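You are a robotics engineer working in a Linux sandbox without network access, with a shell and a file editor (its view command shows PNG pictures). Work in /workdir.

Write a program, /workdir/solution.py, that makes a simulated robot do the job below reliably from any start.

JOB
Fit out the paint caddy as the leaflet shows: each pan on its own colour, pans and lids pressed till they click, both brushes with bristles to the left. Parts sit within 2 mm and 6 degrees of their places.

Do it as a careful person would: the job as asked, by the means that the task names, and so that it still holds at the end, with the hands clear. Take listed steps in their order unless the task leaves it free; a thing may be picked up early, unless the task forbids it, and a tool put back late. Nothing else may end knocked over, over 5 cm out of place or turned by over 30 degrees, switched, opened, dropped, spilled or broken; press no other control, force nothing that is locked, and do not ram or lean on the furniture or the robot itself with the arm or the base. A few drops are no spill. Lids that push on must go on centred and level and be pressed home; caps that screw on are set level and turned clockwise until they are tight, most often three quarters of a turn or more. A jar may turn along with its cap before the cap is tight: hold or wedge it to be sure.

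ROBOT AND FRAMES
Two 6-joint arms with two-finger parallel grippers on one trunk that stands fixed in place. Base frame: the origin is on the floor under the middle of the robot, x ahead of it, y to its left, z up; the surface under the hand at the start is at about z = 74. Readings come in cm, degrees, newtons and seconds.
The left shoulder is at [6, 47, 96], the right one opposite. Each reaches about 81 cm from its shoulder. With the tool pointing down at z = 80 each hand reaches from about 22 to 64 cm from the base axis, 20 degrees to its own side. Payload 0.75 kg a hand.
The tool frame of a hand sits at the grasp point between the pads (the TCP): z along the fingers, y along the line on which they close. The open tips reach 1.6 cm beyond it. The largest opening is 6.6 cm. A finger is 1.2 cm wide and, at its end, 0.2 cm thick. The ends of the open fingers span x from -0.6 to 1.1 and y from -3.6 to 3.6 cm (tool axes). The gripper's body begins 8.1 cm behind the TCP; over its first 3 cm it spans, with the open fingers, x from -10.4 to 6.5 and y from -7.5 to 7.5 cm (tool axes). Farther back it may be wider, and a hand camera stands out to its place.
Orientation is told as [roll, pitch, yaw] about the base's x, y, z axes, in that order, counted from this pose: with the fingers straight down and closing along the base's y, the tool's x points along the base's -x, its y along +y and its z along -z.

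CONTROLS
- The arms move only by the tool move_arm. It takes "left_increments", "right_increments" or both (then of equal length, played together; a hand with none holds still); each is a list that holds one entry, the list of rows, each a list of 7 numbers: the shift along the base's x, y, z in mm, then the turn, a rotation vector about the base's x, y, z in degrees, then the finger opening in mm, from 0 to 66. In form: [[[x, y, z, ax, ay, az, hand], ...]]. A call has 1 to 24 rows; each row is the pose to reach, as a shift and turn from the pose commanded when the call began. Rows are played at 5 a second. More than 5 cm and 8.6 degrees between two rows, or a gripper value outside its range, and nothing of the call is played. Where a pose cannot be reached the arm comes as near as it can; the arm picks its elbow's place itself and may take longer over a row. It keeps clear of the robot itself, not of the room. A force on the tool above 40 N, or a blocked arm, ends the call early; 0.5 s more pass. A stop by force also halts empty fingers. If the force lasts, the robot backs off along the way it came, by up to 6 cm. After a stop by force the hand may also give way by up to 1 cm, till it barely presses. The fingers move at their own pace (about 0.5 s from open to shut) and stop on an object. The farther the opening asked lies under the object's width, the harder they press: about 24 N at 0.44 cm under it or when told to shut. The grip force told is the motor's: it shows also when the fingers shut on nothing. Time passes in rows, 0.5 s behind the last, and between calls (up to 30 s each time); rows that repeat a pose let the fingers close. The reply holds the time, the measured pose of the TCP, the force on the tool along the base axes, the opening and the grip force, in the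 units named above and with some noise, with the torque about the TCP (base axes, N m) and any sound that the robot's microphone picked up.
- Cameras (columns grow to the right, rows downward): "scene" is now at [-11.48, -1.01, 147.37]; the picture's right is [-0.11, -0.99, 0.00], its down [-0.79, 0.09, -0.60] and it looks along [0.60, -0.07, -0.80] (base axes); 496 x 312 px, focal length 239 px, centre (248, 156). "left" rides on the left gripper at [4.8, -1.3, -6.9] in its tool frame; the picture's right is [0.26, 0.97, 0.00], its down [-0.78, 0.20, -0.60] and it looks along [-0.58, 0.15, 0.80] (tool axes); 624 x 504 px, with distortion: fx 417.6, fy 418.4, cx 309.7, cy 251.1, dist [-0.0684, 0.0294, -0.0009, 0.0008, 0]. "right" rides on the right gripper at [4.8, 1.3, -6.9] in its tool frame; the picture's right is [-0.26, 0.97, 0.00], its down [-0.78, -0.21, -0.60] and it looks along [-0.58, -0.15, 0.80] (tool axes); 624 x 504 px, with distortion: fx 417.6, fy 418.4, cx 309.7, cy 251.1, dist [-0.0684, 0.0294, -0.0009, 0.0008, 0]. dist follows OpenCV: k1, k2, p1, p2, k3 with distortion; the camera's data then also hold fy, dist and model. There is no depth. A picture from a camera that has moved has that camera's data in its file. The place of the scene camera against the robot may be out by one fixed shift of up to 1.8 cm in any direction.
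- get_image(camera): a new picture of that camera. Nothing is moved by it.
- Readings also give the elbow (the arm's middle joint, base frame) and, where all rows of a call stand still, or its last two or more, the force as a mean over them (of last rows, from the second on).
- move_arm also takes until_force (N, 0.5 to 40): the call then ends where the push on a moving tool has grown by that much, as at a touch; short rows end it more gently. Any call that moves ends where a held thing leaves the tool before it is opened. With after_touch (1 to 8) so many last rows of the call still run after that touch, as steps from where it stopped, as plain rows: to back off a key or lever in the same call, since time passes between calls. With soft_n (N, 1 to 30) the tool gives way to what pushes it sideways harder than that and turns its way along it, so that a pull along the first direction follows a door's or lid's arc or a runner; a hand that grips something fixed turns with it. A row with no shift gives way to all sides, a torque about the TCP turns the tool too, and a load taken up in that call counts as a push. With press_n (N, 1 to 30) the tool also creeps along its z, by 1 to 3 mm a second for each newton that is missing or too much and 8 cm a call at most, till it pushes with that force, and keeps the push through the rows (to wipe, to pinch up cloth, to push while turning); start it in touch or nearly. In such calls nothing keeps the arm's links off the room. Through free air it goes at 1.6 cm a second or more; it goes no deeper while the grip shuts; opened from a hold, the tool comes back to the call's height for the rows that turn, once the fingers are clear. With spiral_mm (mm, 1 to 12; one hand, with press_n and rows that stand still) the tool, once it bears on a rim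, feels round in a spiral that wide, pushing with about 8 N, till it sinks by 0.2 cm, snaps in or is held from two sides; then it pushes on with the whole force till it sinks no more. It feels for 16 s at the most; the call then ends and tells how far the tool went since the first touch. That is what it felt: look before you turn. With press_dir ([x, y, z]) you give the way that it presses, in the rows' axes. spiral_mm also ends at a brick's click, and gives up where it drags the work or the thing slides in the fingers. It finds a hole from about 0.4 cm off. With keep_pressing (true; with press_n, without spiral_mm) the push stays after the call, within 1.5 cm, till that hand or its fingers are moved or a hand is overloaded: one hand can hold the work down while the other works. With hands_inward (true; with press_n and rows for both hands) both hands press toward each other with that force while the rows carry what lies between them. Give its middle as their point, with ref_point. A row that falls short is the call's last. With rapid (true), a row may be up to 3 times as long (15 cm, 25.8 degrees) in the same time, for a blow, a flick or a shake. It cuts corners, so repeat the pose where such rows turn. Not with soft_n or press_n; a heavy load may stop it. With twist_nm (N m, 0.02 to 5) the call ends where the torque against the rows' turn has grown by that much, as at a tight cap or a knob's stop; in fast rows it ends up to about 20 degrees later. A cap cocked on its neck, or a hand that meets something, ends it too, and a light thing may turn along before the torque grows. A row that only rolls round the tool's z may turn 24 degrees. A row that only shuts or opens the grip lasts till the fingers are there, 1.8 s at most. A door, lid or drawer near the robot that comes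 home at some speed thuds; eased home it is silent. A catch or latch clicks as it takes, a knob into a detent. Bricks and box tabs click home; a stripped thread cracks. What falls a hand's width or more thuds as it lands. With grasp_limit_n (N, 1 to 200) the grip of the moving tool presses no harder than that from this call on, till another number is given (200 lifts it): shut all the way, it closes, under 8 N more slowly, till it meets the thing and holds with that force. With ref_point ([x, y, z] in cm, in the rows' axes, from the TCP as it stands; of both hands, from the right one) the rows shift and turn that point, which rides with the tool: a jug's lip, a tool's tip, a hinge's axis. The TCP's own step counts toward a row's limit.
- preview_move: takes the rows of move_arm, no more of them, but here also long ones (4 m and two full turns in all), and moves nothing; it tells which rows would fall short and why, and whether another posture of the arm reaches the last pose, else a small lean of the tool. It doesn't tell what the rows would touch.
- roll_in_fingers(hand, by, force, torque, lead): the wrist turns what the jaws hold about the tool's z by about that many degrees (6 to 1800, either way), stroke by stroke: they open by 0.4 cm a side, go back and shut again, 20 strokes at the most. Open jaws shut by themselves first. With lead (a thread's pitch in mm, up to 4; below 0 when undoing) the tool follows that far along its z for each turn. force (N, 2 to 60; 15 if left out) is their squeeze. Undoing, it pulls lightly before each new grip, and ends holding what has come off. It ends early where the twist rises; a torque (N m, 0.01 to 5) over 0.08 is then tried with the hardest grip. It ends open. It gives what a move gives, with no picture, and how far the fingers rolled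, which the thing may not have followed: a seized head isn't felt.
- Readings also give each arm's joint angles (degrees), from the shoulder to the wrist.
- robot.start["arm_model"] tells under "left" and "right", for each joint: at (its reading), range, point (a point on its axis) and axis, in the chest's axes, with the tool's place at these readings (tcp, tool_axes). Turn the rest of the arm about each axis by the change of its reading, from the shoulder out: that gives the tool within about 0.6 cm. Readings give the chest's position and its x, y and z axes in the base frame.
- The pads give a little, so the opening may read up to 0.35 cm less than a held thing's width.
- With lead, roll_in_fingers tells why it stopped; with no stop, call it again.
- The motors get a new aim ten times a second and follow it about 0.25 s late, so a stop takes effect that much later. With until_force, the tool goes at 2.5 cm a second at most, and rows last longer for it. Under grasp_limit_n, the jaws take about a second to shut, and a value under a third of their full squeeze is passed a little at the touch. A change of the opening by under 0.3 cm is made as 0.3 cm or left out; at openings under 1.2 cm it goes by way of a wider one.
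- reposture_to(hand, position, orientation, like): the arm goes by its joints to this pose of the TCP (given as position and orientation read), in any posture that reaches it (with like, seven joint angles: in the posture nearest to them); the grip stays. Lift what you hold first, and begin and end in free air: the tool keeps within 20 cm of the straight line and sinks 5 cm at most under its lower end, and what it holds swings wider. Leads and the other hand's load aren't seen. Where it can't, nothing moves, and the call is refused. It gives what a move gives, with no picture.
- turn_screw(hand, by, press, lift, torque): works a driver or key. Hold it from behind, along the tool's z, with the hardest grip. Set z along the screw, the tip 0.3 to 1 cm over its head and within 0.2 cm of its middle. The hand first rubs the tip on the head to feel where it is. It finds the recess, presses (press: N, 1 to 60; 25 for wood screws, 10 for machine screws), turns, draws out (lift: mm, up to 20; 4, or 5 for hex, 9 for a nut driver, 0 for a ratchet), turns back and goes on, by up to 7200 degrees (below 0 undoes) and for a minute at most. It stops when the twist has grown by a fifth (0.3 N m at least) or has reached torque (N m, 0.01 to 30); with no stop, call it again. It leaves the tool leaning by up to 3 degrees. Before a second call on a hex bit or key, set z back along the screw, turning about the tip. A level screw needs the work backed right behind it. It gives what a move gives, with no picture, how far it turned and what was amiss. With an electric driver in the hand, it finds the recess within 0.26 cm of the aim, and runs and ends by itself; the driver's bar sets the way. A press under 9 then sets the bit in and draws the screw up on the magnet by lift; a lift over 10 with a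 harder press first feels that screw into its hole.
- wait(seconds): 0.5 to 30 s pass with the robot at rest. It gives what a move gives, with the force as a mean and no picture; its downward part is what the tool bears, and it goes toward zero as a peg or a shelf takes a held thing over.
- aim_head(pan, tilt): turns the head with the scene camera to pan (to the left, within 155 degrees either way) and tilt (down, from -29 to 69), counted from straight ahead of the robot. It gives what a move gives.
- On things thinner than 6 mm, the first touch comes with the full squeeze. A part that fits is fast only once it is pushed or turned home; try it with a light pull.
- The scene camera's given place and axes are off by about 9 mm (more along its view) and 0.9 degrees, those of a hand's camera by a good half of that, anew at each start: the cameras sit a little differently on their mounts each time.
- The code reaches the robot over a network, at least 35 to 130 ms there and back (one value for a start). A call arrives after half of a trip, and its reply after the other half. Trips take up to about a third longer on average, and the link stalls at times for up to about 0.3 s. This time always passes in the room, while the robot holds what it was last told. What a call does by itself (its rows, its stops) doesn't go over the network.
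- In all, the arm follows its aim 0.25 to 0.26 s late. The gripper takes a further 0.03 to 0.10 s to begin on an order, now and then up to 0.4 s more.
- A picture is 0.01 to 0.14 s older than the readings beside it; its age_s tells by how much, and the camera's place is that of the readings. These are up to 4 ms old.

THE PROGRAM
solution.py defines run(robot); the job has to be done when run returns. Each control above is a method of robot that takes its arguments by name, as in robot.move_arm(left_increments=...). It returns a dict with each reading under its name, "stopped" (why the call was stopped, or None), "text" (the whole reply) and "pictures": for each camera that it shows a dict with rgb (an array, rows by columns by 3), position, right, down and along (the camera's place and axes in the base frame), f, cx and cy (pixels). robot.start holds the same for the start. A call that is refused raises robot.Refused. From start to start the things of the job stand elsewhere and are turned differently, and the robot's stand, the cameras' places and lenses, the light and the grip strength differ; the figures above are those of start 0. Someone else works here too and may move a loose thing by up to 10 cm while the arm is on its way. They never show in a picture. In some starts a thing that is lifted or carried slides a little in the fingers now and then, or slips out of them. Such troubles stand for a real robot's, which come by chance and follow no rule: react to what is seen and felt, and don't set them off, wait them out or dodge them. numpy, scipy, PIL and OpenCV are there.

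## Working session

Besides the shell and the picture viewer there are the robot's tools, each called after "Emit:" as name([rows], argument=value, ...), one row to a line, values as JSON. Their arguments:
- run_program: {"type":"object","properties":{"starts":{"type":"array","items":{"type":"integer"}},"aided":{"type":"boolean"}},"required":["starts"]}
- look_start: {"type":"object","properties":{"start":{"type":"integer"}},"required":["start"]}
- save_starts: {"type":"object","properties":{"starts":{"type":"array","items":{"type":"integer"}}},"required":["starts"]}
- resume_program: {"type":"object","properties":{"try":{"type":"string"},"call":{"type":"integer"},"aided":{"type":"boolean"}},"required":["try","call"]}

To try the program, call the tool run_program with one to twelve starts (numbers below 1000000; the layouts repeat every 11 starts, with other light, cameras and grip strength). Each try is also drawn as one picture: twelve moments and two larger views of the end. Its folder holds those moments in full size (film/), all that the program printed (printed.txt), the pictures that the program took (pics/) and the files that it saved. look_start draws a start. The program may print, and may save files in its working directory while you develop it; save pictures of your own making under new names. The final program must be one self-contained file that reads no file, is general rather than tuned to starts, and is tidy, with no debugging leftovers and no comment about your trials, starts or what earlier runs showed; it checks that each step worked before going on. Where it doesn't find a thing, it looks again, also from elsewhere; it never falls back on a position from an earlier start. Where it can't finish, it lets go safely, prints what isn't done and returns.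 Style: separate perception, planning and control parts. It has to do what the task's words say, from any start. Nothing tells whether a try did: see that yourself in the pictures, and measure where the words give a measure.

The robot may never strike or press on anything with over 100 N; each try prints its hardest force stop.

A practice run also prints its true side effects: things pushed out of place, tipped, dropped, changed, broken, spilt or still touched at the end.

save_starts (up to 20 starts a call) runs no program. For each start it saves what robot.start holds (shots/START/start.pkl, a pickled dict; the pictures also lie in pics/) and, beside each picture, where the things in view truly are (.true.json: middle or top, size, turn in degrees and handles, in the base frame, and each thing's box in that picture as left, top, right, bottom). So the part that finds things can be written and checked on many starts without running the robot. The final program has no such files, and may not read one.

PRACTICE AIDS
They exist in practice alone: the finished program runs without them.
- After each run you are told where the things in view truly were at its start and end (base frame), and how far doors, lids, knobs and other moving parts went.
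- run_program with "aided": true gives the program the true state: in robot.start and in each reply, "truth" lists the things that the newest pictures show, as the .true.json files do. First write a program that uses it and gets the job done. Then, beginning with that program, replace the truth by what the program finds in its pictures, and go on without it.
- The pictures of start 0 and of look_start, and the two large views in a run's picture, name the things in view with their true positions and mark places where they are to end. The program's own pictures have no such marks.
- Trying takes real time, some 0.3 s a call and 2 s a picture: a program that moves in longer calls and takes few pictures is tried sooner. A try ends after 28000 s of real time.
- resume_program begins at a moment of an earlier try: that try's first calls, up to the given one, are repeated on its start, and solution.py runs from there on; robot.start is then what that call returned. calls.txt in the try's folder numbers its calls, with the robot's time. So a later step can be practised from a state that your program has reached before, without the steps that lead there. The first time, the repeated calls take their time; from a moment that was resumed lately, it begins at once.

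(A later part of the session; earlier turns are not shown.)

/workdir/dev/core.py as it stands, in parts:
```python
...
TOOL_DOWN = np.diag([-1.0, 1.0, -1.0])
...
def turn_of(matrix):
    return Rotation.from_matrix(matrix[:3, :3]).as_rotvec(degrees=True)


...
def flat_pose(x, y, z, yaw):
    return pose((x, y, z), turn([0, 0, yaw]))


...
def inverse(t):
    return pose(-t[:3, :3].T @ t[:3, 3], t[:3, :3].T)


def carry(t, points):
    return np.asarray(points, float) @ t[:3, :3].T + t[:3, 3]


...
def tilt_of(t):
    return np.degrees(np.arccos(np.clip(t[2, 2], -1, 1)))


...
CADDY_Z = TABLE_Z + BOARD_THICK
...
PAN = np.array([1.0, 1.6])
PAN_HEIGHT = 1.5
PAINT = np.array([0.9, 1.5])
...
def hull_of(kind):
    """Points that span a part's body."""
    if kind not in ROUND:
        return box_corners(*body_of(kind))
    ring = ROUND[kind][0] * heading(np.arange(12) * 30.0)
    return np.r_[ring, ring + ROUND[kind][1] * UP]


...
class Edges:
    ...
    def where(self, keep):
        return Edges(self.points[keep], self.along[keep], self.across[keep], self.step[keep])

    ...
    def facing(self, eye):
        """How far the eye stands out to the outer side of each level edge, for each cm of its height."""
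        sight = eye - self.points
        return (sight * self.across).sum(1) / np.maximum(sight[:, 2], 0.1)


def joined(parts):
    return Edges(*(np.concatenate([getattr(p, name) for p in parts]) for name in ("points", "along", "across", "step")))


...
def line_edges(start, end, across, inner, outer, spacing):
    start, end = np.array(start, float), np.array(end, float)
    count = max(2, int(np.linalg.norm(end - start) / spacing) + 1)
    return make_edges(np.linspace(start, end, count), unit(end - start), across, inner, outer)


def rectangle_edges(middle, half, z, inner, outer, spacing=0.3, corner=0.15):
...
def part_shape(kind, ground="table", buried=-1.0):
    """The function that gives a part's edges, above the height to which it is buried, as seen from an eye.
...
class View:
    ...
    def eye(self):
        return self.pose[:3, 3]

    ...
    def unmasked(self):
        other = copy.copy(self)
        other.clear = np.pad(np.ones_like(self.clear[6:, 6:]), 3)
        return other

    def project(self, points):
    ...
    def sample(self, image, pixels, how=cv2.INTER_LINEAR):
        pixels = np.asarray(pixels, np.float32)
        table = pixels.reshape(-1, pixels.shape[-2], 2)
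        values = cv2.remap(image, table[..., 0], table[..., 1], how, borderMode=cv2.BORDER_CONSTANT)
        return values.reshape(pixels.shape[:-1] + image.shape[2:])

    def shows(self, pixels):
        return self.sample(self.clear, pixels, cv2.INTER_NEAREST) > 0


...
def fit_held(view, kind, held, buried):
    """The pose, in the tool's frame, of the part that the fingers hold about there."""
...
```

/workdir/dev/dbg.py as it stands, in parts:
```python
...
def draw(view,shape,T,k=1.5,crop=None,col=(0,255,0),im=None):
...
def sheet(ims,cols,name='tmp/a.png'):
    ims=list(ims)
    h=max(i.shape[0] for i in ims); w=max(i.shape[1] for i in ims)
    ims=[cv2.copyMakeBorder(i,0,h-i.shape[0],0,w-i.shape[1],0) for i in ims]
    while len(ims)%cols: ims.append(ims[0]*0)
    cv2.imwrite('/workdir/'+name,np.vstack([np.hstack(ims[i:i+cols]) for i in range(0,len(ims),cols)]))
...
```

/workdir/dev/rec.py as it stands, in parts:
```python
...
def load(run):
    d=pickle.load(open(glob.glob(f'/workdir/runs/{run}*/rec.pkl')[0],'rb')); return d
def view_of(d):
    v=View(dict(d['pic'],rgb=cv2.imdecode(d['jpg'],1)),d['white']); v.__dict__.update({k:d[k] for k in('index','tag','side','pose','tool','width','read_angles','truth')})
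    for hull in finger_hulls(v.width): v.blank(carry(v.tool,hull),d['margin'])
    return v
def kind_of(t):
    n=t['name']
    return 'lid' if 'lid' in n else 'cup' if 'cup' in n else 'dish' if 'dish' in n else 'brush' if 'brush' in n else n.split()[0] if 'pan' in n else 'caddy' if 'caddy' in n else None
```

View /workdir/tmp/a.png

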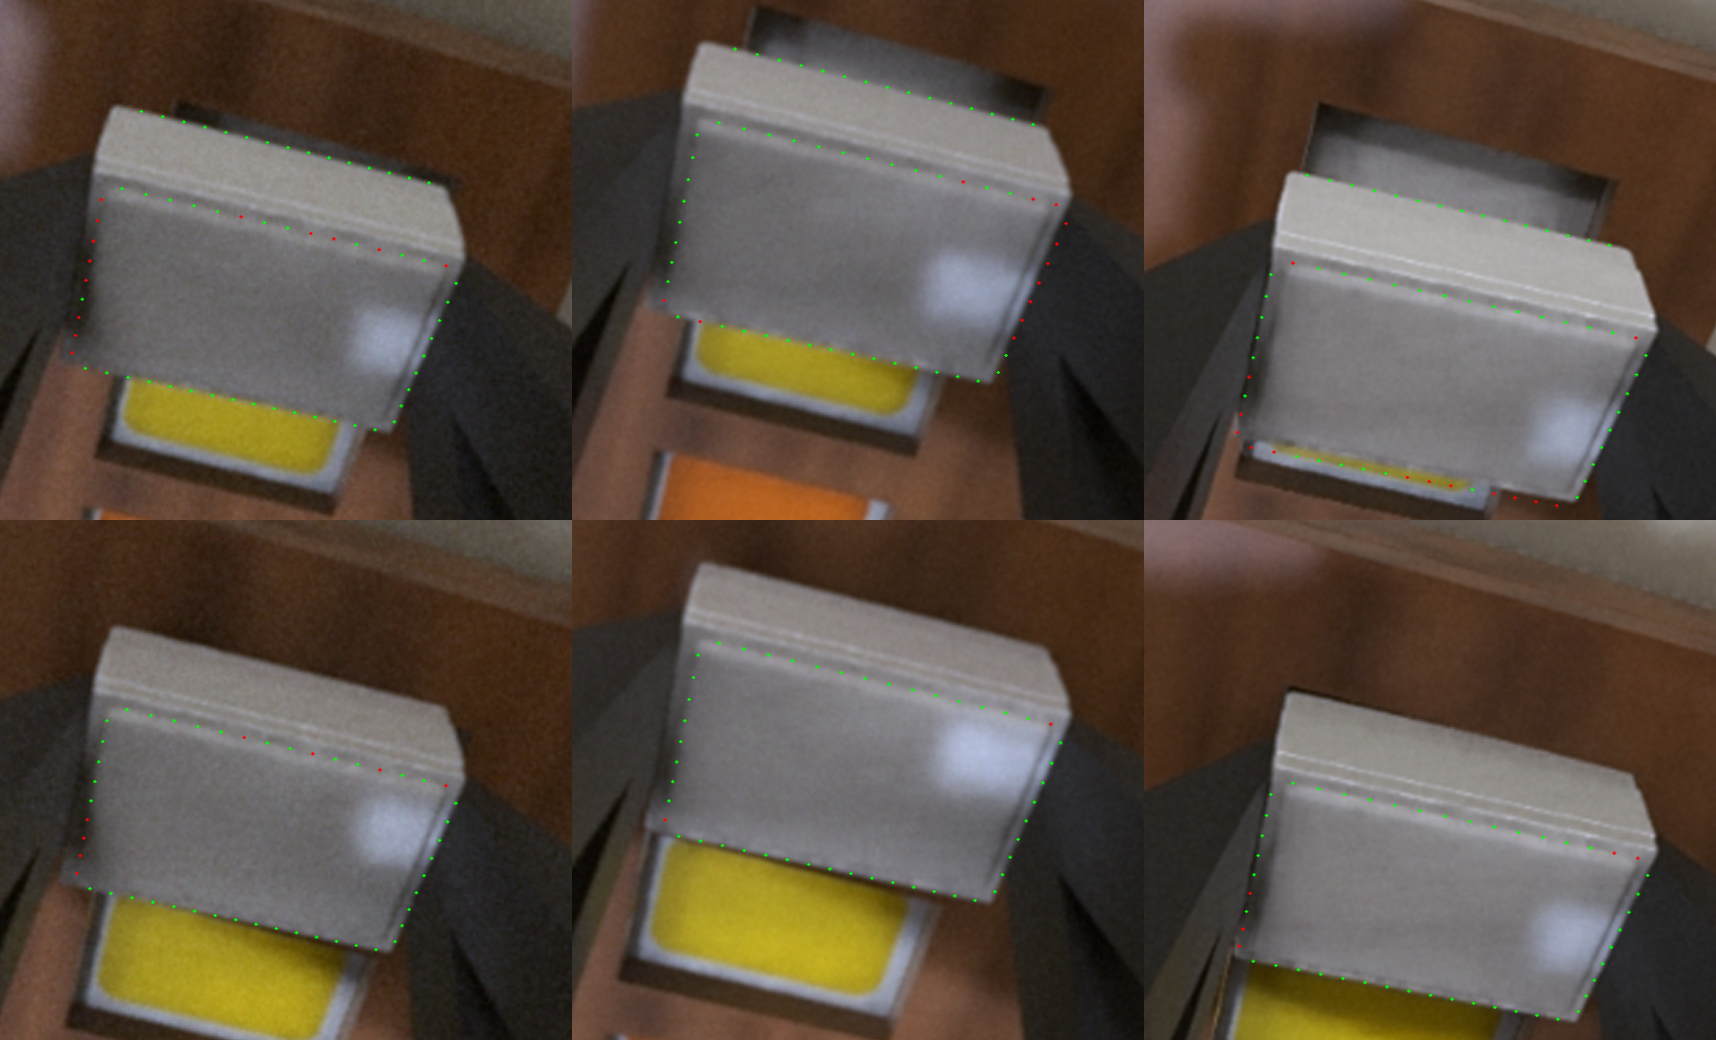

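```bash
cd /workdir && cat > tmp/w3.py <<'E'
import sys; sys.path.insert(0,'dev')
from rec import *; from dbg import *
import core
def white_edges(eye,mode):
    top = rectangle_edges((0, 0), PAN, PAN_HEIGHT, "rim", "black", 0.15)
    any_top = rectangle_edges((0, 0), PAN, PAN_HEIGHT, "rim", None, 0.15)
    foot = rectangle_edges((0, 0), PAN, 0, "side", "dull", 0.2)
    side=np.abs(top.across[:,1])>0.5
    parts=[top.where(side), any_top.where(~side&(top.facing(eye)<0)), foot.where(foot.facing(eye)>0.25)]
    x=np.sign(eye[0])*PAN[0]
    for y in(-1,1):
        parts.append(line_edges((x,y*PAN[1],0.15),(x,y*PAN[1],PAN_HEIGHT-0.15),(0,y,0),"side","dull",0.2))
    if mode>=1:
        b=rectangle_edges((0, 0), PAN, PAN_HEIGHT, "side", "rim", 0.2); parts.append(b.where(~(np.abs(b.across[:,1])>0.5)&(b.facing(eye)>0)))
    if mode>=2:
        b=rectangle_edges((0, 0), PAINT, PAN_HEIGHT, "side", "rim", 0.2); parts.append(b.where(~(np.abs(b.across[:,1])>0.5)&(b.facing(eye)>0)))
    return joined(parts)
ims=[]
for run in ('021_start0','021_start7','021_start5'):
    d=load(run); n,job=pickle.load(open(f'runs/{run}/ck_held0.pkl','rb'))
    helds=[job.hands['left'].held]*3
    print(run,helds[0][:3,3])
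    for v in d['views']:
        t=[t for t in v['truth'] if kind_of(t)=='white']
        if v['index']>n and v['width']<3.4 and t and np.linalg.norm(t[0]['centre']-v['tool'][:3,3])<4:
            vw=view_of(v); b=-1 if t[0]['foot_top_z'][0]>76 else 0.6; o=f"{v['index']} T{t[0]['foot_top_z'][0]} {t[0]['tilt']}"
            for mode in range(3):
                core.pan_edges=lambda c,e,g: white_edges(e,mode)
                f=fit_held(vw,'white',helds[mode],b); held=helds[mode]=f.pose
                o+=f" | {held[:3,3]} {turn_of(held[:3,:3]@TOOL_DOWN)[1]:5.1f} s{f.share:.2f} z{carry(vw.tool@held,hull_of('white'))[:,2].min():.2f} t{tilt_of(vw.tool@held):.0f}"
                if mode==1 and len(ims)<6 and v['index'] in (111,114,158,161,162,165):
                    im=draw(vw.unmasked(),part_shape('white',None,b),vw.tool@held,k=2.6); ims.append(im[int(110*2.6):int(310*2.6),int(205*2.6):int(425*2.6)])
            print(o)
sheet([ims[i] for i in (0,2,4,1,3,5)],3)
E
python tmp/w3.py
```

```text
021_start0 [0.29 0.   2.25]
111 T77.0 6 | [0.19 0.02 2.1 ] -10.0 s0.75 z77.09 t6 | [0.16 0.16 2.44]   6.3 s0.74 z76.64 t12 | [0.32 0.02 2.09]  -3.1 s0.68 z77.17 t5
114 T75.7 5 | [0.35 0.02 2.08]  -1.6 s0.81 z75.83 t4 | [0.05 0.19 2.56]   5.1 s0.79 z75.21 t9 | [0.34 0.01 2.07]  -2.6 s0.73 z75.84 t4
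121 T77.9 1 | [0.21 0.03 1.57]  -6.4 s0.81 z77.86 t7 | [0.11 0.17 1.87]   7.4 s0.69 z77.57 t7 | [0.27 0.03 1.57]  -2.5 s0.65 z77.92 t3
127 T75.8 3 | [0.27 0.03 1.58]  -1.1 s0.92 z75.82 t4 | [0.01 0.19 1.98]   6.2 s0.88 z75.42 t5 | [0.27 0.01 1.56]  -2.6 s0.75 z75.83 t5
129 T77.1 3 | [0.28 0.03 1.58]  -0.5 s0.73 z77.16 t4 | [0.1  0.18 1.89]   7.2 s0.72 z76.84 t6 | [0.27 0.02 1.57]  -2.0 s0.74 z77.16 t5
133 T75.7 5 | [0.27 0.04 1.6 ]  -0.4 s0.96 z75.81 t4 | [-0.07  0.19  1.99]  -1.8 s0.84 z75.43 t4 | [0.26 0.03 1.59]  -1.9 s0.88 z75.85 t3
135 T77.0 5 | [0.11 0.02 1.6 ] -10.8 s0.77 z76.93 t9 | [0.24 0.04 1.59]  -2.9 s0.75 z77.07 t4 | [0.28 0.02 1.56]  -2.0 s0.75 z77.12 t3
139 T75.6 8 | [0.28 0.02 1.55]  -2.9 s0.81 z75.65 t12 | [0.28 0.02 1.55]  -2.5 s0.81 z75.66 t11 | [0.3  0.   1.53]  -2.3 s0.65 z75.66 t11
141 T76.8 8 | [0.27 0.03 1.58]  -1.4 s0.68 z76.79 t10 | [0.26 0.03 1.58]  -2.5 s0.67 z76.78 t11 | [0.27 0.02 1.58]  -1.7 s0.67 z76.78 t11
144 T75.7 3 | [0.32 0.01 1.54]  -0.5 s0.79 z75.84 t3 | [0.25 0.06 1.65]   1.6 s0.73 z75.71 t4 | [0.32 0.   1.53]  -1.1 s0.68 z75.85 t4
021_start7 [ 0.26 -0.    2.27]
158 T77.1 6 | [-0.03  0.06  2.43]   5.8 s0.77 z76.75 t11 | [-0.03  0.06  2.44]   6.7 s0.78 z76.73 t12 | [-0.01 -0.06  2.17]  -5.3 s0.68 z77.21 t3
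161 T75.7 4 | [-0.16  0.07  2.53]   0.6 s0.81 z75.35 t4 | [-0.19  0.06  2.5 ]  -2.8 s0.79 z75.40 t3 | [ 0.08 -0.09  2.1 ]  -3.1 s0.69 z75.82 t3
168 T77.4 17 | [-0.06  0.09  2.22]  11.3 s0.52 z77.14 t10 | [0.02 0.06 2.15]  17.2 s0.64 z77.12 t16 | [ 0.11 -0.1   1.83]  12.3 s0.54 z77.52 t11
171 T75.8 8 | [-0.04  0.09  2.21]  20.6 s0.75 z75.59 t7 | [-0.02  0.07  2.18]  19.7 s0.72 z75.60 t8 | [ 0.25 -0.07  1.79]  15.1 s0.65 z75.73 t13
173 T76.9 7 | [ 0.27 -0.08  1.75]  17.8 s0.66 z76.99 t10 | [-0.03  0.05  2.15]  19.4 s0.52 z76.81 t8 | [ 0.31 -0.11  1.7 ]  19.9 s0.55 z77.06 t7
176 T75.6 8 | [ 0.33 -0.11  1.7 ]  19.2 s0.94 z75.69 t7 | [-0.    0.06  2.15]  18.0 s0.82 z75.35 t6 | [ 0.32 -0.11  1.71]  18.2 s0.80 z75.70 t6
178 T76.7 8 | [ 0.32 -0.11  1.7 ]  18.4 s0.73 z76.89 t7 | [0.04 0.04 2.1 ]  18.2 s0.73 z76.58 t6 | [ 0.32 -0.11  1.71]  18.0 s0.68 z76.90 t6
183 T75.6 6 | [ 0.32 -0.11  1.71]  18.8 s0.88 z75.70 t7 | [0.   0.05 2.12]  12.9 s0.73 z75.35 t13 | [ 0.31 -0.11  1.72]  15.7 s0.67 z75.63 t10
185 T77.0 6 | [ 0.33 -0.11  1.7 ]  18.7 s0.73 z77.08 t7 | [0.   0.05 2.12]  12.9 s0.59 z76.73 t13 | [ 0.32 -0.12  1.7 ]  15.8 s0.59 z77.02 t10
190 T75.6 8 | [ 0.33 -0.11  1.7 ]  18.4 s0.90 z75.69 t7 | [0.04 0.03 2.09]  18.4 s0.79 z75.36 t7 | [ 0.32 -0.11  1.7 ]  18.2 s0.78 z75.68 t7
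021_start5 [0.22 0.   2.25]
162 T77.1 6 | [-0.11 -0.06  2.3 ] -11.1 s0.68 z77.01 t7 | [-0.02 -0.1   2.21]  -2.8 s0.72 z77.19 t4 | [ 0.04 -0.06  2.27]  -3.1 s0.68 z77.14 t4
165 T75.3 5 | [ 0.11 -0.09  2.22]  -1.3 s0.87 z75.35 t4 | [ 0.06 -0.06  2.29]   0.9 s0.84 z75.24 t6 | [ 0.11 -0.11  2.19]  -3.2 s0.83 z75.41 t4
181 T75.3 0 | [ 0.33 -0.07  2.21]  -0.3 s0.88 z75.24 t5 | [ 0.34 -0.05  2.24]   3.5 s0.82 z75.16 t8 | [ 0.37 -0.07  2.22]   4.3 s0.85 z75.15 t9
```

```bash
cd /workdir && cat > tmp/w4.py <<'E'
import sys; sys.path.insert(0,'dev')
from rec import *; from dbg import *
np.set_printoptions(precision=0)
for run,i,h in (('021_start0',111,(0.29,0.02,2.2)),('021_start7',158,(0.05,-0.09,2.22)),('021_start5',162,(0.1,-0.08,2.25))):
    d=load(run); n,job=pickle.load(open(f'runs/{run}/ck_held0.pkl','rb')); held=job.hands['left'].held.copy(); held[:3,3]=h
    vw=view_of([v for v in d['views'] if v['index']==i][0])
    off=np.arange(-.4,.25,.025)
    print(run); print('   ',off*100)
    for name,f in (('y+',lambda o,t:(t*.8,1.6+o,1.5)),('y-',lambda o,t:(t*.8,-1.6-o,1.5)),('x+',lambda o,t:(1+o,t*1.3,1.5)),('x-',lambda o,t:(-1-o,t*1.3,1.5))):
        pts=np.array([[f(o,t) for o in off] for t in np.linspace(-1,1,15)])
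        print(name,' ',vw.sample(vw.rgb,vw.project(carry(vw.tool@held,pts))).mean((0,2)))
E
python tmp/w4.py
```

```text
021_start0
    [-40. -38. -35. -32. -30. -27. -25. -22. -20. -17. -15. -12. -10.  -7.  -5.  -2.   0.   3.   5.   8.  10.  13.  15.  18.  20.  23.]
y+   [127. 126. 126. 125. 125. 125. 124. 123. 122. 121. 119. 114. 104.  92.  93. 102. 102.  86.  59.  40.  36.  37.  38.  38.  37.  37.]
y-   [94. 92. 91. 88. 85. 83. 81. 76. 69. 62. 55. 51. 50. 50. 47. 41. 41. 41. 41. 41. 42. 43. 44. 43. 42. 40.]
x+   [102. 102. 101. 101. 102. 103. 104. 105. 105. 105. 104. 103. 102. 101. 101. 103. 106. 109. 110. 110. 109. 108. 108. 108. 108. 108.]
x-   [106. 107. 107. 108. 109. 111. 115. 122. 129. 133. 133. 128. 120. 116. 117. 127. 141. 147. 143. 144. 152. 157. 151. 146. 146. 147.]
021_start7
    [-40. -38. -35. -32. -30. -27. -25. -22. -20. -17. -15. -12. -10.  -7.  -5.  -2.   0.   3.   5.   8.  10.  13.  15.  18.  20.  23.]
y+   [130. 129. 129. 128. 128. 127. 126. 125. 123. 122. 120. 115. 104.  94.  96. 104. 104.  89.  63.  43.  37.  37.  36.  36.  37.  37.]
y-   [100.  99.  97.  96.  95.  93.  91.  89.  86.  80.  72.  64.  61.  60.  59.  54.  48.  47.  49.  49.  50.  50.  49.  49.  48.  46.]
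x+   [104. 105. 105. 105. 105. 106. 107. 108. 109. 110. 110. 111. 112. 114. 115. 112. 108. 103.  99.  97.  97.  98. 100. 100. 101. 101.]
x-   [114. 115. 115. 116. 116. 118. 120. 125. 132. 138. 140. 137. 129. 122. 120. 123. 137. 148. 147. 146. 153. 157. 151. 147. 147. 148.]
021_start5
    [-40. -38. -35. -32. -30. -27. -25. -22. -20. -17. -15. -12. -10.  -7.  -5.  -2.   0.   3.   5.   8.  10.  13.  15.  18.  20.  23.]
y+   [142. 142. 141. 140. 140. 139. 139. 138. 137. 134. 128. 114. 103. 114. 122. 114.  80.  46.  40.  41.  41.  41.  41.  41.  41.  40.]
y-   [118. 117. 115. 113. 111. 109. 106. 102.  98.  91.  79.  71.  67.  66.  66.  57.  45.  55.  57.  57.  56.  55.  53.  52.  51.  50.]
x+   [122. 122. 123. 122. 122. 122. 122. 123. 123. 124. 124. 123. 121. 118. 119. 117. 111. 105. 101. 103. 108. 115. 118. 118. 113. 103.]
x-   [128. 129. 130. 132. 134. 138. 146. 155. 161. 163. 159. 147. 138. 136. 142. 163. 178. 172. 168. 170. 181. 183. 174. 172. 172. 173.]
```

```bash
cd /workdir && python - <<'E'
s=open('tmp/w3.py').read()
a=s.index('def white_edges'); b=s.index('ims=[]')
s=s[:a]+'''def white_edges(eye,mode):
    near=np.sign(eye[0]); x,y=PAN
    def across(at,z,way,inner,outer): return line_edges((near*at,0.15-y,z),(near*at,y-0.15,z),(near*way,0,0),inner,outer,0.2)
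    parts=[across(x,0,1,"side","dull"), across(-x,PAN_HEIGHT,-1,"rim",None)]
    parts+=[line_edges((near*x,way*(y+0.01),0.1),(near*x,way*(y+0.01),PAN_HEIGHT-0.1),(0,way,0),"rim","black",0.07) for way in(-1,1)]
    if mode>=1: parts+=[across(x,PAN_HEIGHT,1,"side","rim"),across(x-0.22,PAN_HEIGHT,1,"side","rim")]
    if mode>=2: parts+=[line_edges((-.8,way*(y+0.01),PAN_HEIGHT),(.8,way*(y+0.01),PAN_HEIGHT),(0,way,0),"rim","black",0.3) for way in(-1,1)]
    return joined(parts)
'''+s[b:]
open('tmp/w3.py','w').write(s)
E
python tmp/w3.py
```

```text
021_start0 [0.29 0.   2.25]
111 T77.0 6 | [0.19 0.03 2.11]  -9.8 s0.87 z77.09 t6 | [0.3  0.04 1.95]  -3.1 s0.86 z77.32 t4 | [0.33 0.03 2.14]   0.7 s0.78 z77.05 t7
114 T75.7 5 | [0.3  0.03 2.12]  -3.0 s0.95 z75.82 t3 | [0.38 0.03 2.1 ]   1.5 s0.91 z75.76 t6 | [0.37 0.03 2.11]   1.5 s0.85 z75.75 t6
121 T77.9 1 | [0.1  0.03 1.63] -10.1 s0.76 z77.75 t11 | [0.05 0.01 1.86]  -0.7 s0.66 z77.68 t1 | [0.31 0.03 1.58]   2.3 s0.67 z77.95 t2
127 T75.8 3 | [0.26 0.04 1.59]  -1.6 s1.00 z75.79 t5 | [0.32 0.04 1.57]   2.2 s0.88 z75.88 t3 | [0.33 0.03 1.56]   2.3 s0.86 z75.89 t3
129 T77.1 3 | [0.24 0.05 1.59]  -3.0 s0.75 z77.09 t7 | [0.33 0.03 1.56]   2.4 s0.78 z77.23 t3 | [0.33 0.03 1.56]   2.4 s0.77 z77.23 t3
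133 T75.7 5 | [0.29 0.04 1.58]   0.2 s1.00 z75.79 t5 | [0.33 0.03 1.56]   2.5 s0.86 z75.79 t6 | [0.34 0.02 1.56]   2.6 s0.81 z75.80 t6
135 T77.0 5 | [0.11 0.04 1.6 ] -10.6 s0.81 z76.92 t9 | [0.26 0.04 1.41]  -2.0 s0.73 z77.25 t4 | [0.34 0.02 1.56]   2.5 s0.72 z77.05 t6
139 T75.6 8 | [0.24 0.04 1.59]  -2.7 s1.00 z75.63 t11 | [0.33 0.03 1.56]   2.1 s0.86 z75.73 t7 | [0.33 0.02 1.55]   2.3 s0.79 z75.72 t7
141 T76.8 8 | [0.23 0.05 1.61]  -3.1 s0.75 z76.76 t11 | [0.33 0.04 1.57]   2.5 s0.74 z76.87 t7 | [0.33 0.02 1.57]   2.7 s0.74 z76.87 t7
144 T75.7 3 | [0.3  0.04 1.57]   0.6 s0.97 z75.81 t3 | [0.34 0.03 1.55]   2.7 s0.84 z75.79 t5 | [0.35 0.02 1.54]   2.9 s0.77 z75.78 t5
021_start7 [ 0.26 -0.    2.27]
158 T77.1 6 | [ 0.01 -0.09  2.09]  -7.2 s0.88 z77.25 t4 | [ 0.16 -0.09  2.08]   1.4 s0.84 z77.20 t7 | [ 0.13 -0.09  2.11]   1.0 s0.78 z77.18 t7
161 T75.7 4 | [ 0.13 -0.09  2.08]  -1.1 s1.00 z75.84 t3 | [ 0.18 -0.09  2.08]   2.2 s0.81 z75.79 t5 | [ 0.17 -0.09  2.08]   2.1 s0.80 z75.78 t5
168 T77.4 17 | [ 0.02 -0.08  1.73]  -3.6 s0.68 z77.73 t5 | [ 0.18 -0.08  1.71]   9.5 s0.61 z77.69 t8 | [ 0.18 -0.08  1.71]   9.5 s0.59 z77.69 t8
171 T75.8 8 | [ 0.05 -0.08  1.87]  -1.3 s0.85 z75.49 t29 | [ 0.24 -0.08  1.8 ]  15.1 s0.74 z75.73 t13 | [ 0.25 -0.08  1.79]  15.1 s0.75 z75.73 t13
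173 T76.9 7 | [-0.   -0.06  1.77]  -7.4 s0.62 z76.71 t35 | [ 0.31 -0.08  1.68]  21.6 s0.58 z77.09 t6 | [ 0.25 -0.08  1.78]  15.0 s0.59 z76.91 t12
176 T75.6 8 | [-0.02 -0.08  1.87]  -5.5 s0.82 z75.39 t18 | [ 0.33 -0.08  1.7 ]  20.7 s1.00 z75.65 t9 | [ 0.26 -0.09  1.78]  15.1 s0.96 z75.69 t4
178 T76.7 8 | [ 0.12 -0.07  1.6 ]   9.0 s0.74 z77.08 t4 | [ 0.32 -0.08  1.7 ]  20.5 s0.80 z76.84 t9 | [ 0.3  -0.09  1.73]  20.4 s0.81 z76.83 t9
183 T75.6 6 | [ 0.25 -0.05  1.8 ]  17.0 s0.95 z75.63 t9 | [ 0.27 -0.09  1.76]  15.3 s0.75 z75.62 t10 | [ 0.27 -0.1   1.76]  15.4 s0.74 z75.62 t10
185 T77.0 6 | [ 0.26 -0.07  1.78]  16.1 s0.72 z77.02 t9 | [ 0.26 -0.09  1.78]  15.1 s0.66 z77.00 t10 | [ 0.27 -0.1   1.77]  15.2 s0.66 z76.99 t10
190 T75.6 8 | [ 0.3  -0.07  1.74]  19.2 s1.00 z75.68 t7 | [ 0.27 -0.09  1.77]  15.2 s1.00 z75.71 t4 | [ 0.27 -0.1   1.76]  15.2 s0.94 z75.71 t4
021_start5 [0.22 0.   2.25]
162 T77.1 6 | [-0.09 -0.07  2.24] -12.8 s0.81 z77.06 t9 | [ 0.06 -0.08  2.06]  -3.4 s0.84 z77.36 t3 | [ 0.05 -0.08  2.07]  -3.4 s0.76 z77.36 t3
165 T75.3 5 | [ 0.06 -0.07  2.25]  -3.0 s1.00 z75.37 t3 | [ 0.14 -0.09  2.21]   1.6 s0.99 z75.32 t6 | [ 0.14 -0.09  2.21]   1.6 s0.93 z75.31 t6
181 T75.3 0 | [ 0.38 -0.08  2.16]   0.7 s1.00 z75.29 t6 | [ 0.37 -0.09  2.28]  -1.3 s0.77 z75.20 t4 | [ 0.32 -0.1   2.15]  -4.8 s0.69 z75.36 t3
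```

View /workdir/tmp/a.png

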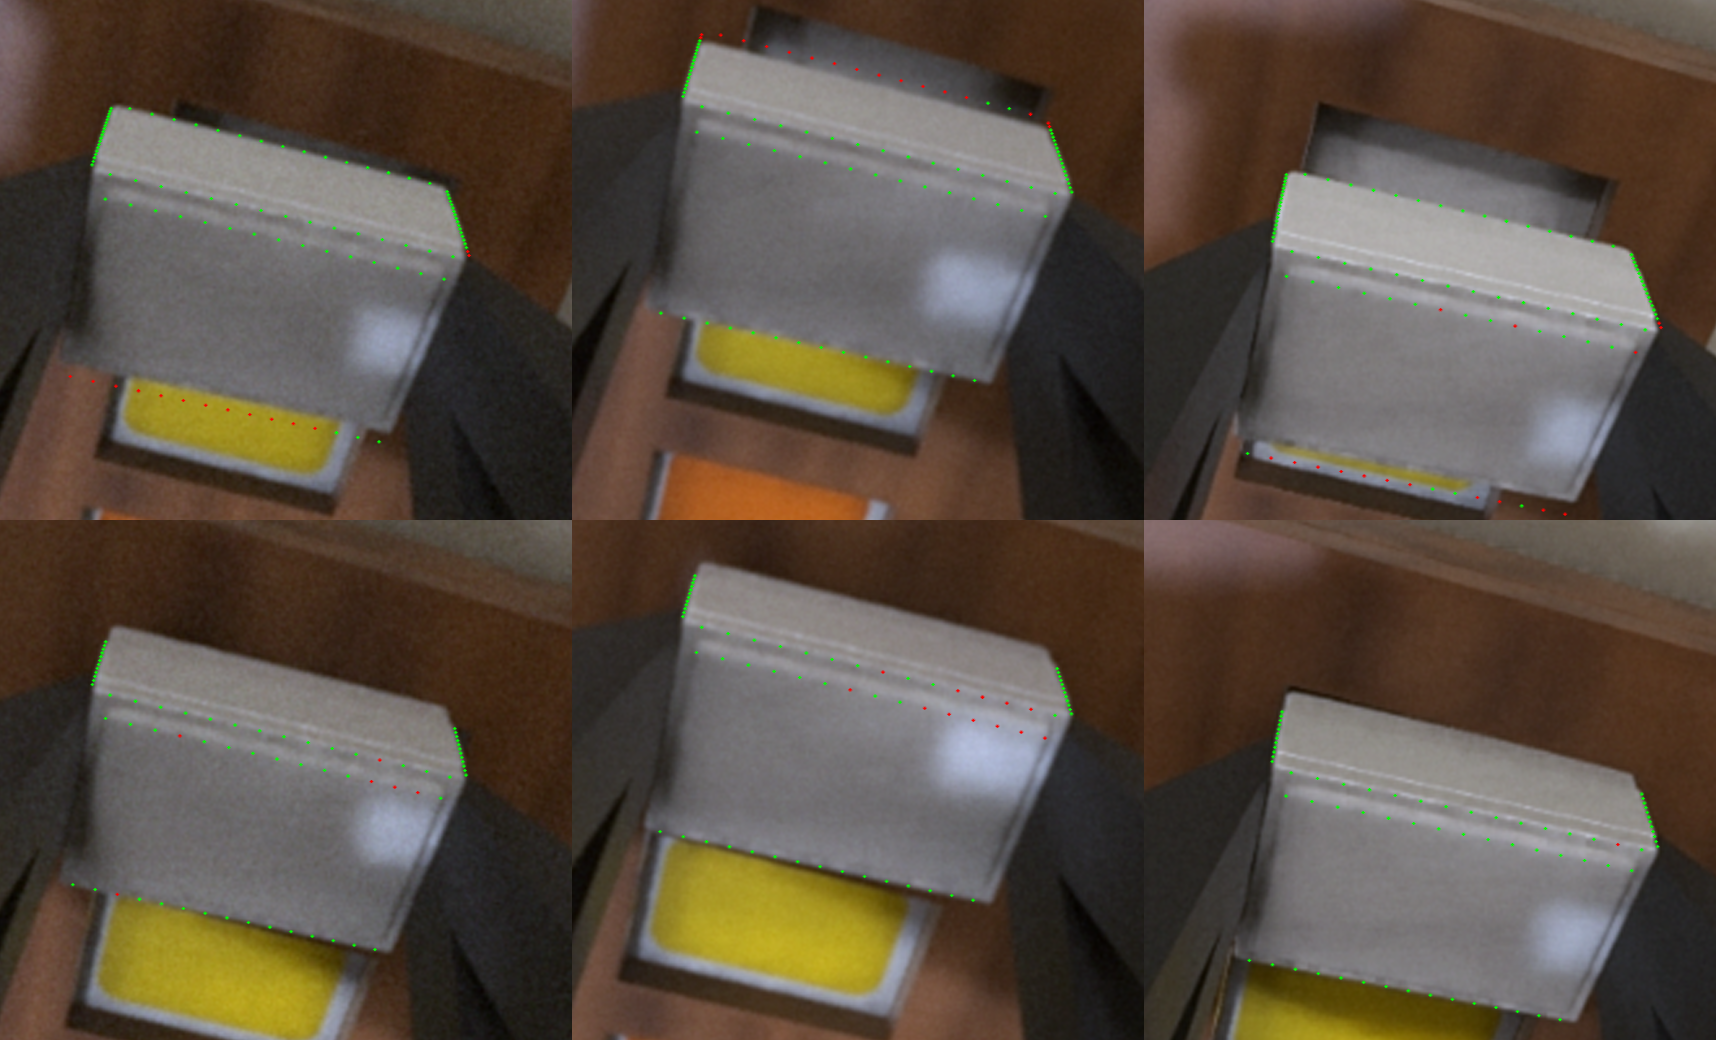

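```bash
cd /workdir && python - <<'E'
s=open('tmp/w3.py').read()
s=s.replace('parts=[across(x,0,1,"side","dull")','parts=[across(x,(0.15,0.22,0.3)[mode],1,"side","dull")').replace('if mode>=1:','if 1:').replace('if mode>=2:','if 0:').replace("(y+0.01),0.1)","(y+0.01),0.3)").replace('y+0.01','y+0.02').replace('x-0.22','x-0.2')
open('tmp/w3.py','w').write(s)
E
python tmp/w3.py
```

```text
021_start0 [0.29 0.   2.25]
111 T77.0 6 | [0.29 0.05 2.18]   0.4 s0.99 z77.02 t7 | [0.35 0.04 2.13]   1.4 s0.98 z77.06 t8 | [0.33 0.04 2.14]   1.0 s0.83 z77.05 t7
114 T75.7 5 | [0.35 0.04 2.13]   1.4 s0.93 z75.73 t6 | [0.36 0.03 2.13]   1.5 s0.91 z75.73 t6 | [0.35 0.04 2.13]   1.4 s0.93 z75.73 t6
121 T77.9 1 | [0.26 0.05 1.64]   1.6 s0.79 z77.91 t1 | [0.33 0.03 1.58]   3.4 s0.85 z77.93 t3 | [0.32 0.04 1.59]   3.2 s0.71 z77.93 t2
127 T75.8 3 | [0.3  0.04 1.59]   2.5 s0.90 z75.86 t3 | [0.31 0.03 1.58]   2.6 s0.90 z75.88 t3 | [0.31 0.04 1.58]   2.5 s0.90 z75.87 t3
129 T77.1 3 | [0.29 0.05 1.6 ]   2.2 s0.87 z77.18 t3 | [0.31 0.03 1.58]   2.5 s0.89 z77.22 t3 | [0.31 0.04 1.59]   2.3 s0.82 z77.20 t3
133 T75.7 5 | [0.3  0.04 1.59]   2.4 s0.84 z75.75 t6 | [0.32 0.03 1.58]   2.5 s0.84 z75.78 t6 | [0.31 0.03 1.58]   2.4 s0.84 z75.77 t6
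135 T77.0 5 | [0.26 0.05 1.63]   1.5 s0.89 z76.97 t6 | [0.33 0.02 1.57]   2.5 s0.88 z77.03 t6 | [0.31 0.03 1.59]   2.2 s0.74 z77.02 t6
139 T75.6 8 | [0.31 0.04 1.59]   2.5 s0.84 z75.71 t6 | [0.32 0.02 1.57]   2.7 s0.84 z75.71 t7 | [0.31 0.03 1.58]   2.6 s0.84 z75.71 t7
141 T76.8 8 | [0.28 0.05 1.62]   2.0 s0.84 z76.83 t7 | [0.32 0.02 1.58]   2.7 s0.85 z76.85 t7 | [0.31 0.04 1.59]   2.5 s0.78 z76.84 t7
144 T75.7 3 | [0.3  0.04 1.59]   2.2 s0.78 z75.76 t4 | [0.33 0.02 1.57]   2.6 s0.82 z75.76 t5 | [0.32 0.03 1.58]   2.4 s0.81 z75.76 t5
021_start7 [ 0.26 -0.    2.27]
158 T77.1 6 | [ 0.1  -0.08  2.15]   0.6 s1.00 z77.15 t7 | [ 0.14 -0.09  2.1 ]   1.4 s1.00 z77.18 t7 | [ 0.14 -0.09  2.1 ]   1.3 s0.85 z77.18 t7
161 T75.7 4 | [ 0.15 -0.09  2.11]   1.9 s0.85 z75.76 t5 | [ 0.16 -0.09  2.1 ]   1.9 s0.85 z75.76 t5 | [ 0.16 -0.09  2.1 ]   2.0 s0.85 z75.76 t5
168 T77.4 17 | [ 0.2  -0.07  1.85]  13.0 s0.68 z77.49 t12 | [ 0.23 -0.08  1.84]  13.5 s0.70 z77.49 t12 | [ 0.22 -0.07  1.84]  13.4 s0.61 z77.48 t12
171 T75.8 8 | [ 0.29 -0.06  1.75]  21.9 s0.73 z75.86 t6 | [ 0.3  -0.07  1.74]  21.9 s0.73 z75.88 t6 | [ 0.3  -0.07  1.74]  21.9 s0.75 z75.87 t6
173 T76.9 7 | [ 0.29 -0.07  1.72]  21.5 s0.61 z77.06 t6 | [ 0.29 -0.08  1.71]  21.5 s0.62 z77.07 t6 | [ 0.29 -0.07  1.71]  21.4 s0.62 z77.06 t6
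176 T75.6 8 | [ 0.29 -0.07  1.74]  20.4 s0.90 z75.62 t9 | [ 0.3  -0.08  1.74]  20.4 s0.90 z75.63 t8 | [ 0.3  -0.08  1.74]  20.4 s0.90 z75.62 t8
178 T76.7 8 | [ 0.22 -0.07  1.83]  14.7 s0.88 z76.83 t4 | [ 0.23 -0.08  1.82]  14.8 s0.87 z76.85 t4 | [ 0.23 -0.08  1.82]  14.8 s0.87 z76.85 t4
183 T75.6 6 | [ 0.23 -0.08  1.82]  15.1 s0.73 z75.59 t10 | [ 0.23 -0.08  1.81]  15.1 s0.73 z75.59 t11 | [ 0.24 -0.08  1.81]  15.1 s0.73 z75.59 t10
185 T77.0 6 | [ 0.23 -0.07  1.82]  15.0 s0.68 z76.97 t11 | [ 0.23 -0.08  1.81]  15.0 s0.71 z76.97 t11 | [ 0.23 -0.08  1.82]  15.0 s0.67 z76.97 t11
190 T75.6 8 | [ 0.24 -0.08  1.81]  15.0 s1.00 z75.68 t4 | [ 0.24 -0.09  1.8 ]  15.0 s1.00 z75.68 t4 | [ 0.24 -0.08  1.8 ]  15.0 s1.00 z75.68 t4
021_start5 [0.22 0.   2.25]
162 T77.1 6 | [ 0.08 -0.07  2.23]  -0.0 s0.93 z77.13 t6 | [ 0.12 -0.08  2.25]   1.4 s0.96 z77.09 t7 | [ 0.11 -0.08  2.26]   1.3 s0.80 z77.09 t7
165 T75.3 5 | [ 0.12 -0.08  2.24]   1.6 s0.99 z75.28 t6 | [ 0.12 -0.08  2.23]   1.6 s0.99 z75.29 t6 | [ 0.12 -0.08  2.23]   1.6 s0.99 z75.29 t6
181 T75.3 0 | [ 0.44 -0.09  2.14]   4.6 s0.73 z75.22 t9 | [ 0.44 -0.09  2.14]   4.7 s0.73 z75.23 t10 | [ 0.36 -0.09  2.3 ]  -0.6 s0.75 z75.16 t5
```

```bash
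cd /workdir && cat > tmp/w5.py <<'E'
import sys; sys.path.insert(0,'dev')
from rec import *; from dbg import *
c=[]
for run in ('021_start0','021_start7','021_start5'):
    d=load(run); n,job=pickle.load(open(f'runs/{run}/ck_home.pkl','rb'))
    for v in d['views']:
        t=[t for t in (v['truth'] or []) if kind_of(t)=='caddy']
        if not t: continue
        cad=flat_pose(*t[0]['centre'][:2],CADDY_Z,t[0]['yaw']); vw=view_of(v)
        p=carry(cad,(-5.45,-6.1,0.8)); px=vw.project(p)
        if 130<px[0]<500 and 90<px[1]<400 and vw.shows(px[None])[0]: c.append((np.linalg.norm(vw.eye-p),run,v['index'],vw,px,cad))
c.sort(key=lambda x:x[0]); ims=[]
for dist,run,i,vw,px,cad in c[:4]:
    print(dist,run,i,carry(inverse(cad),vw.eye)); x,y=px.astype(int)
    im=np.clip(vw.rgb*1.3,0,255).astype(np.uint8)[:,:,::-1]
    ims.append(cv2.resize(im[max(y-110,0):y+110,max(x-130,0):x+130],None,fx=3,fy=3,interpolation=cv2.INTER_CUBIC))
sheet(ims,2)
E
python tmp/w5.py; python - <<'E'
import json,glob
f=sorted(glob.glob('/workdir/shots/0/pics/*scene.true.json'))
print(f)
for t in json.load(open(f[0])) if f else []:
    print(t) if isinstance(t,dict) and ('pan' not in t['name'] or 'white' in t['name']) else None
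E
```

```text
16.893796125280087 021_start0 19 [-3.07 -9.51 17.17]
16.967324349021624 021_start0 20 [-2.82 -9.83 17.14]
18.78095034344843 021_start7 123 [-1.04  6.57 13.95]
19.85686166479108 021_start7 110 [-0.16  6.73 15.  ]
['/workdir/shots/0/pics/000_scene.true.json']
```

View /workdir/tmp/a.png

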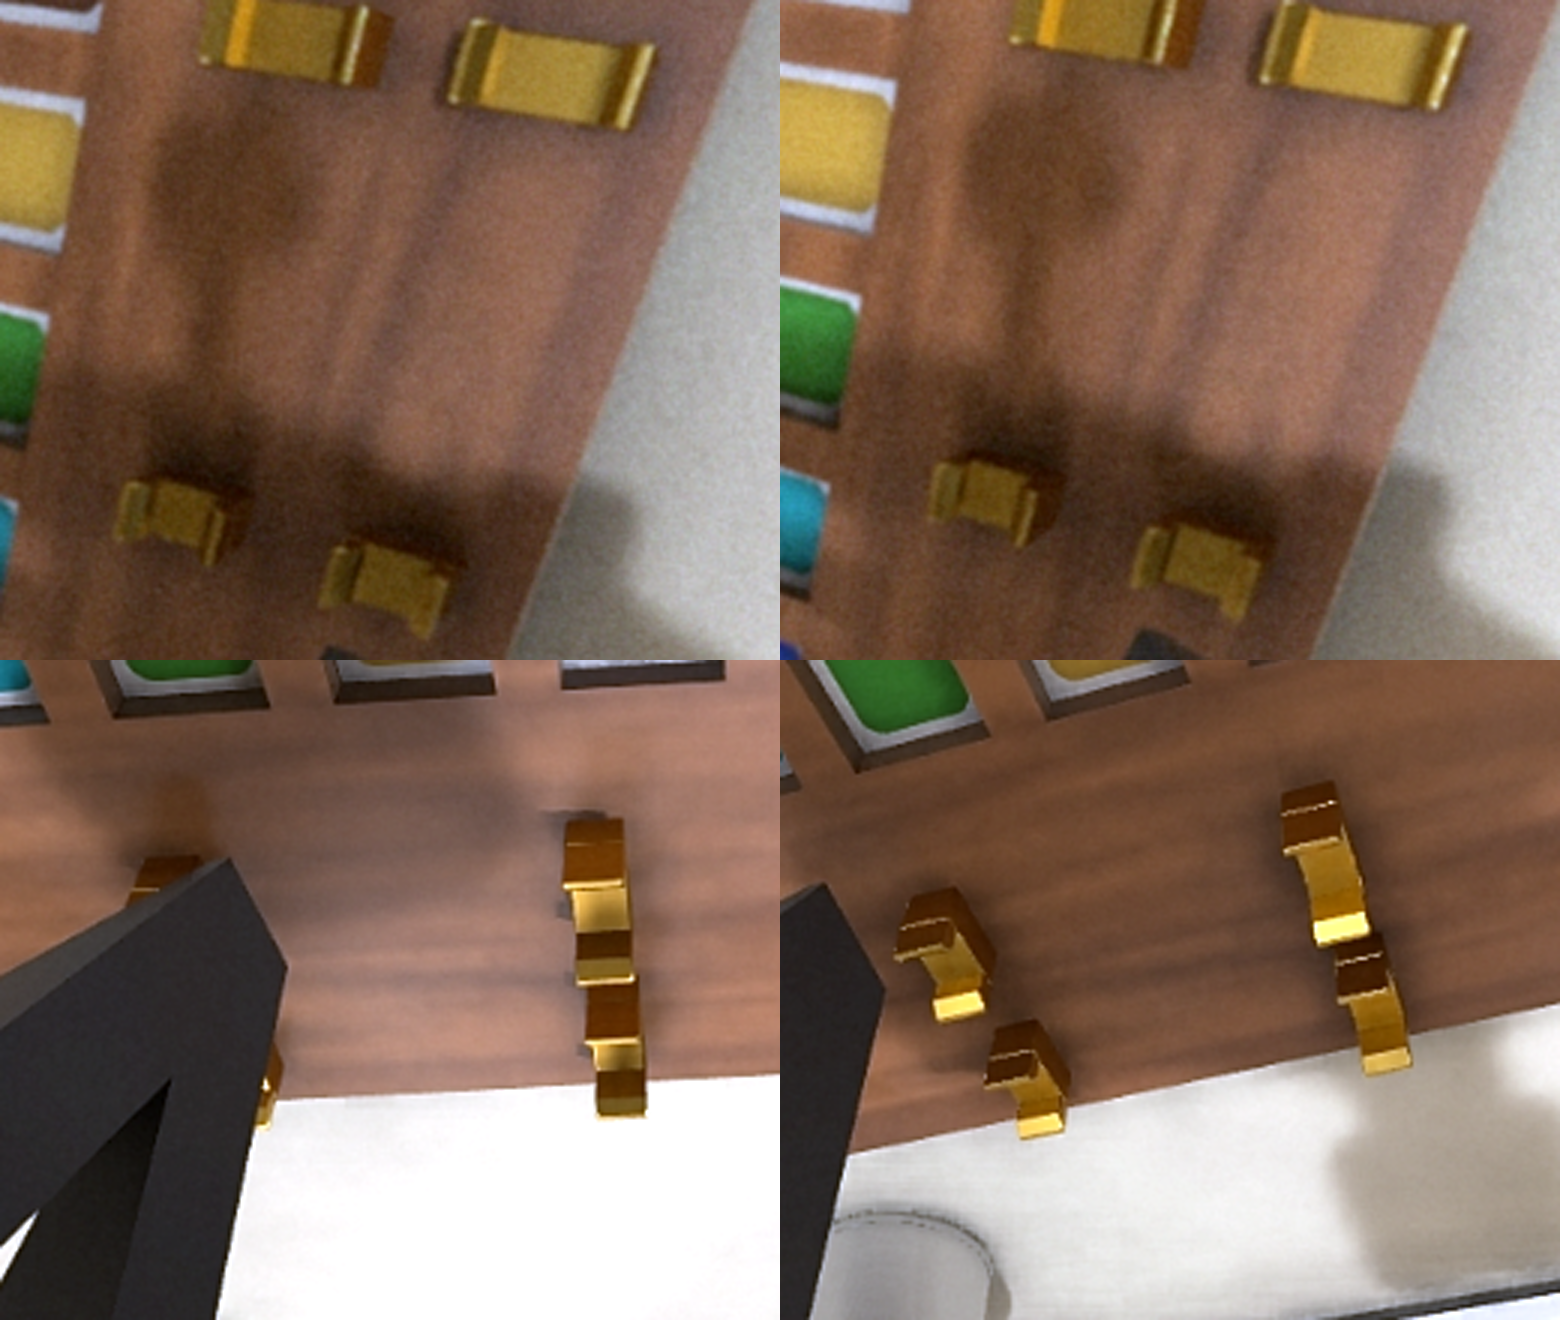

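```bash
cd /workdir && python - <<'E'
import json,glob
d=json.load(open('/workdir/shots/0/pics/000_scene.true.json'))
print(type(d), list(d)[:10] if isinstance(d,dict) else len(d))
L=d if isinstance(d,list) else next(v for v in d.values() if isinstance(v,list))
for t in L:
    if 'pan' not in t['name'] or 'white' in t['name']: print(t)
E
ls start0/pics pics | head -30
```

```text
<class 'dict'> ['time_s', 'things']
{'name': 'paint caddy', 'centre': [47.9, -3.4, 75.6], 'size': [31.2, 18.5, 3.2], 'yaw': -95.0, 'tilt': 0, 'foot_top_z': [74.0, 77.1], 'box': [194, 130, 280, 172]}
{'name': 'steel water cup', 'centre': [47.0, -39.5, 75.8], 'size': [4.0, 4.0, 3.6], 'yaw': -2.0, 'tilt': 0, 'foot_top_z': [74.0, 77.6], 'box': [323, 135, 335, 148]}
{'name': 'china mixing dish', 'centre': [48.0, -33.5, 74.9], 'size': [4.0, 4.0, 1.8], 'yaw': 165.0, 'tilt': 0, 'foot_top_z': [74.0, 75.8], 'box': [307, 137, 318, 148]}
{'name': 'pocket brush', 'centre': [70.2, -23.7, 76.0], 'size': [1.2, 1.2, 15.0], 'yaw': -178.0, 'tilt': 90, 'foot_top_z': [75.4, 76.6]}
{'name': 'steel water cup', 'centre': [48.1, -24.9, 75.8], 'size': [4.0, 4.0, 3.6], 'yaw': 90.0, 'tilt': 0, 'foot_top_z': [74.0, 77.6], 'box': [286, 136, 297, 150]}
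{'name': 'china mixing dish', 'centre': [53.0, -48.3, 74.9], 'size': [4.0, 4.0, 1.8], 'yaw': 135.0, 'tilt': 0, 'foot_top_z': [74.0, 75.8], 'box': [339, 125, 350, 135]}
{'name': 'pocket brush', 'centre': [74.5, -23.5, 76.0], 'size': [1.2, 1.2, 15.0], 'yaw': -178.0, 'tilt': 90, 'foot_top_z': [75.4, 76.6]}
{'name': 'white paint pan', 'centre': [46.8, 34.5, 74.8], 'size': [2.0, 3.2, 1.6], 'yaw': -165.0, 'tilt': 0, 'foot_top_z': [74.0, 75.5], 'box': [132, 157, 142, 166]}
pics:

start0/pics:
000_left.json
000_left.png
000_right.json
000_right.png
000_scene.json
000_scene.png
```

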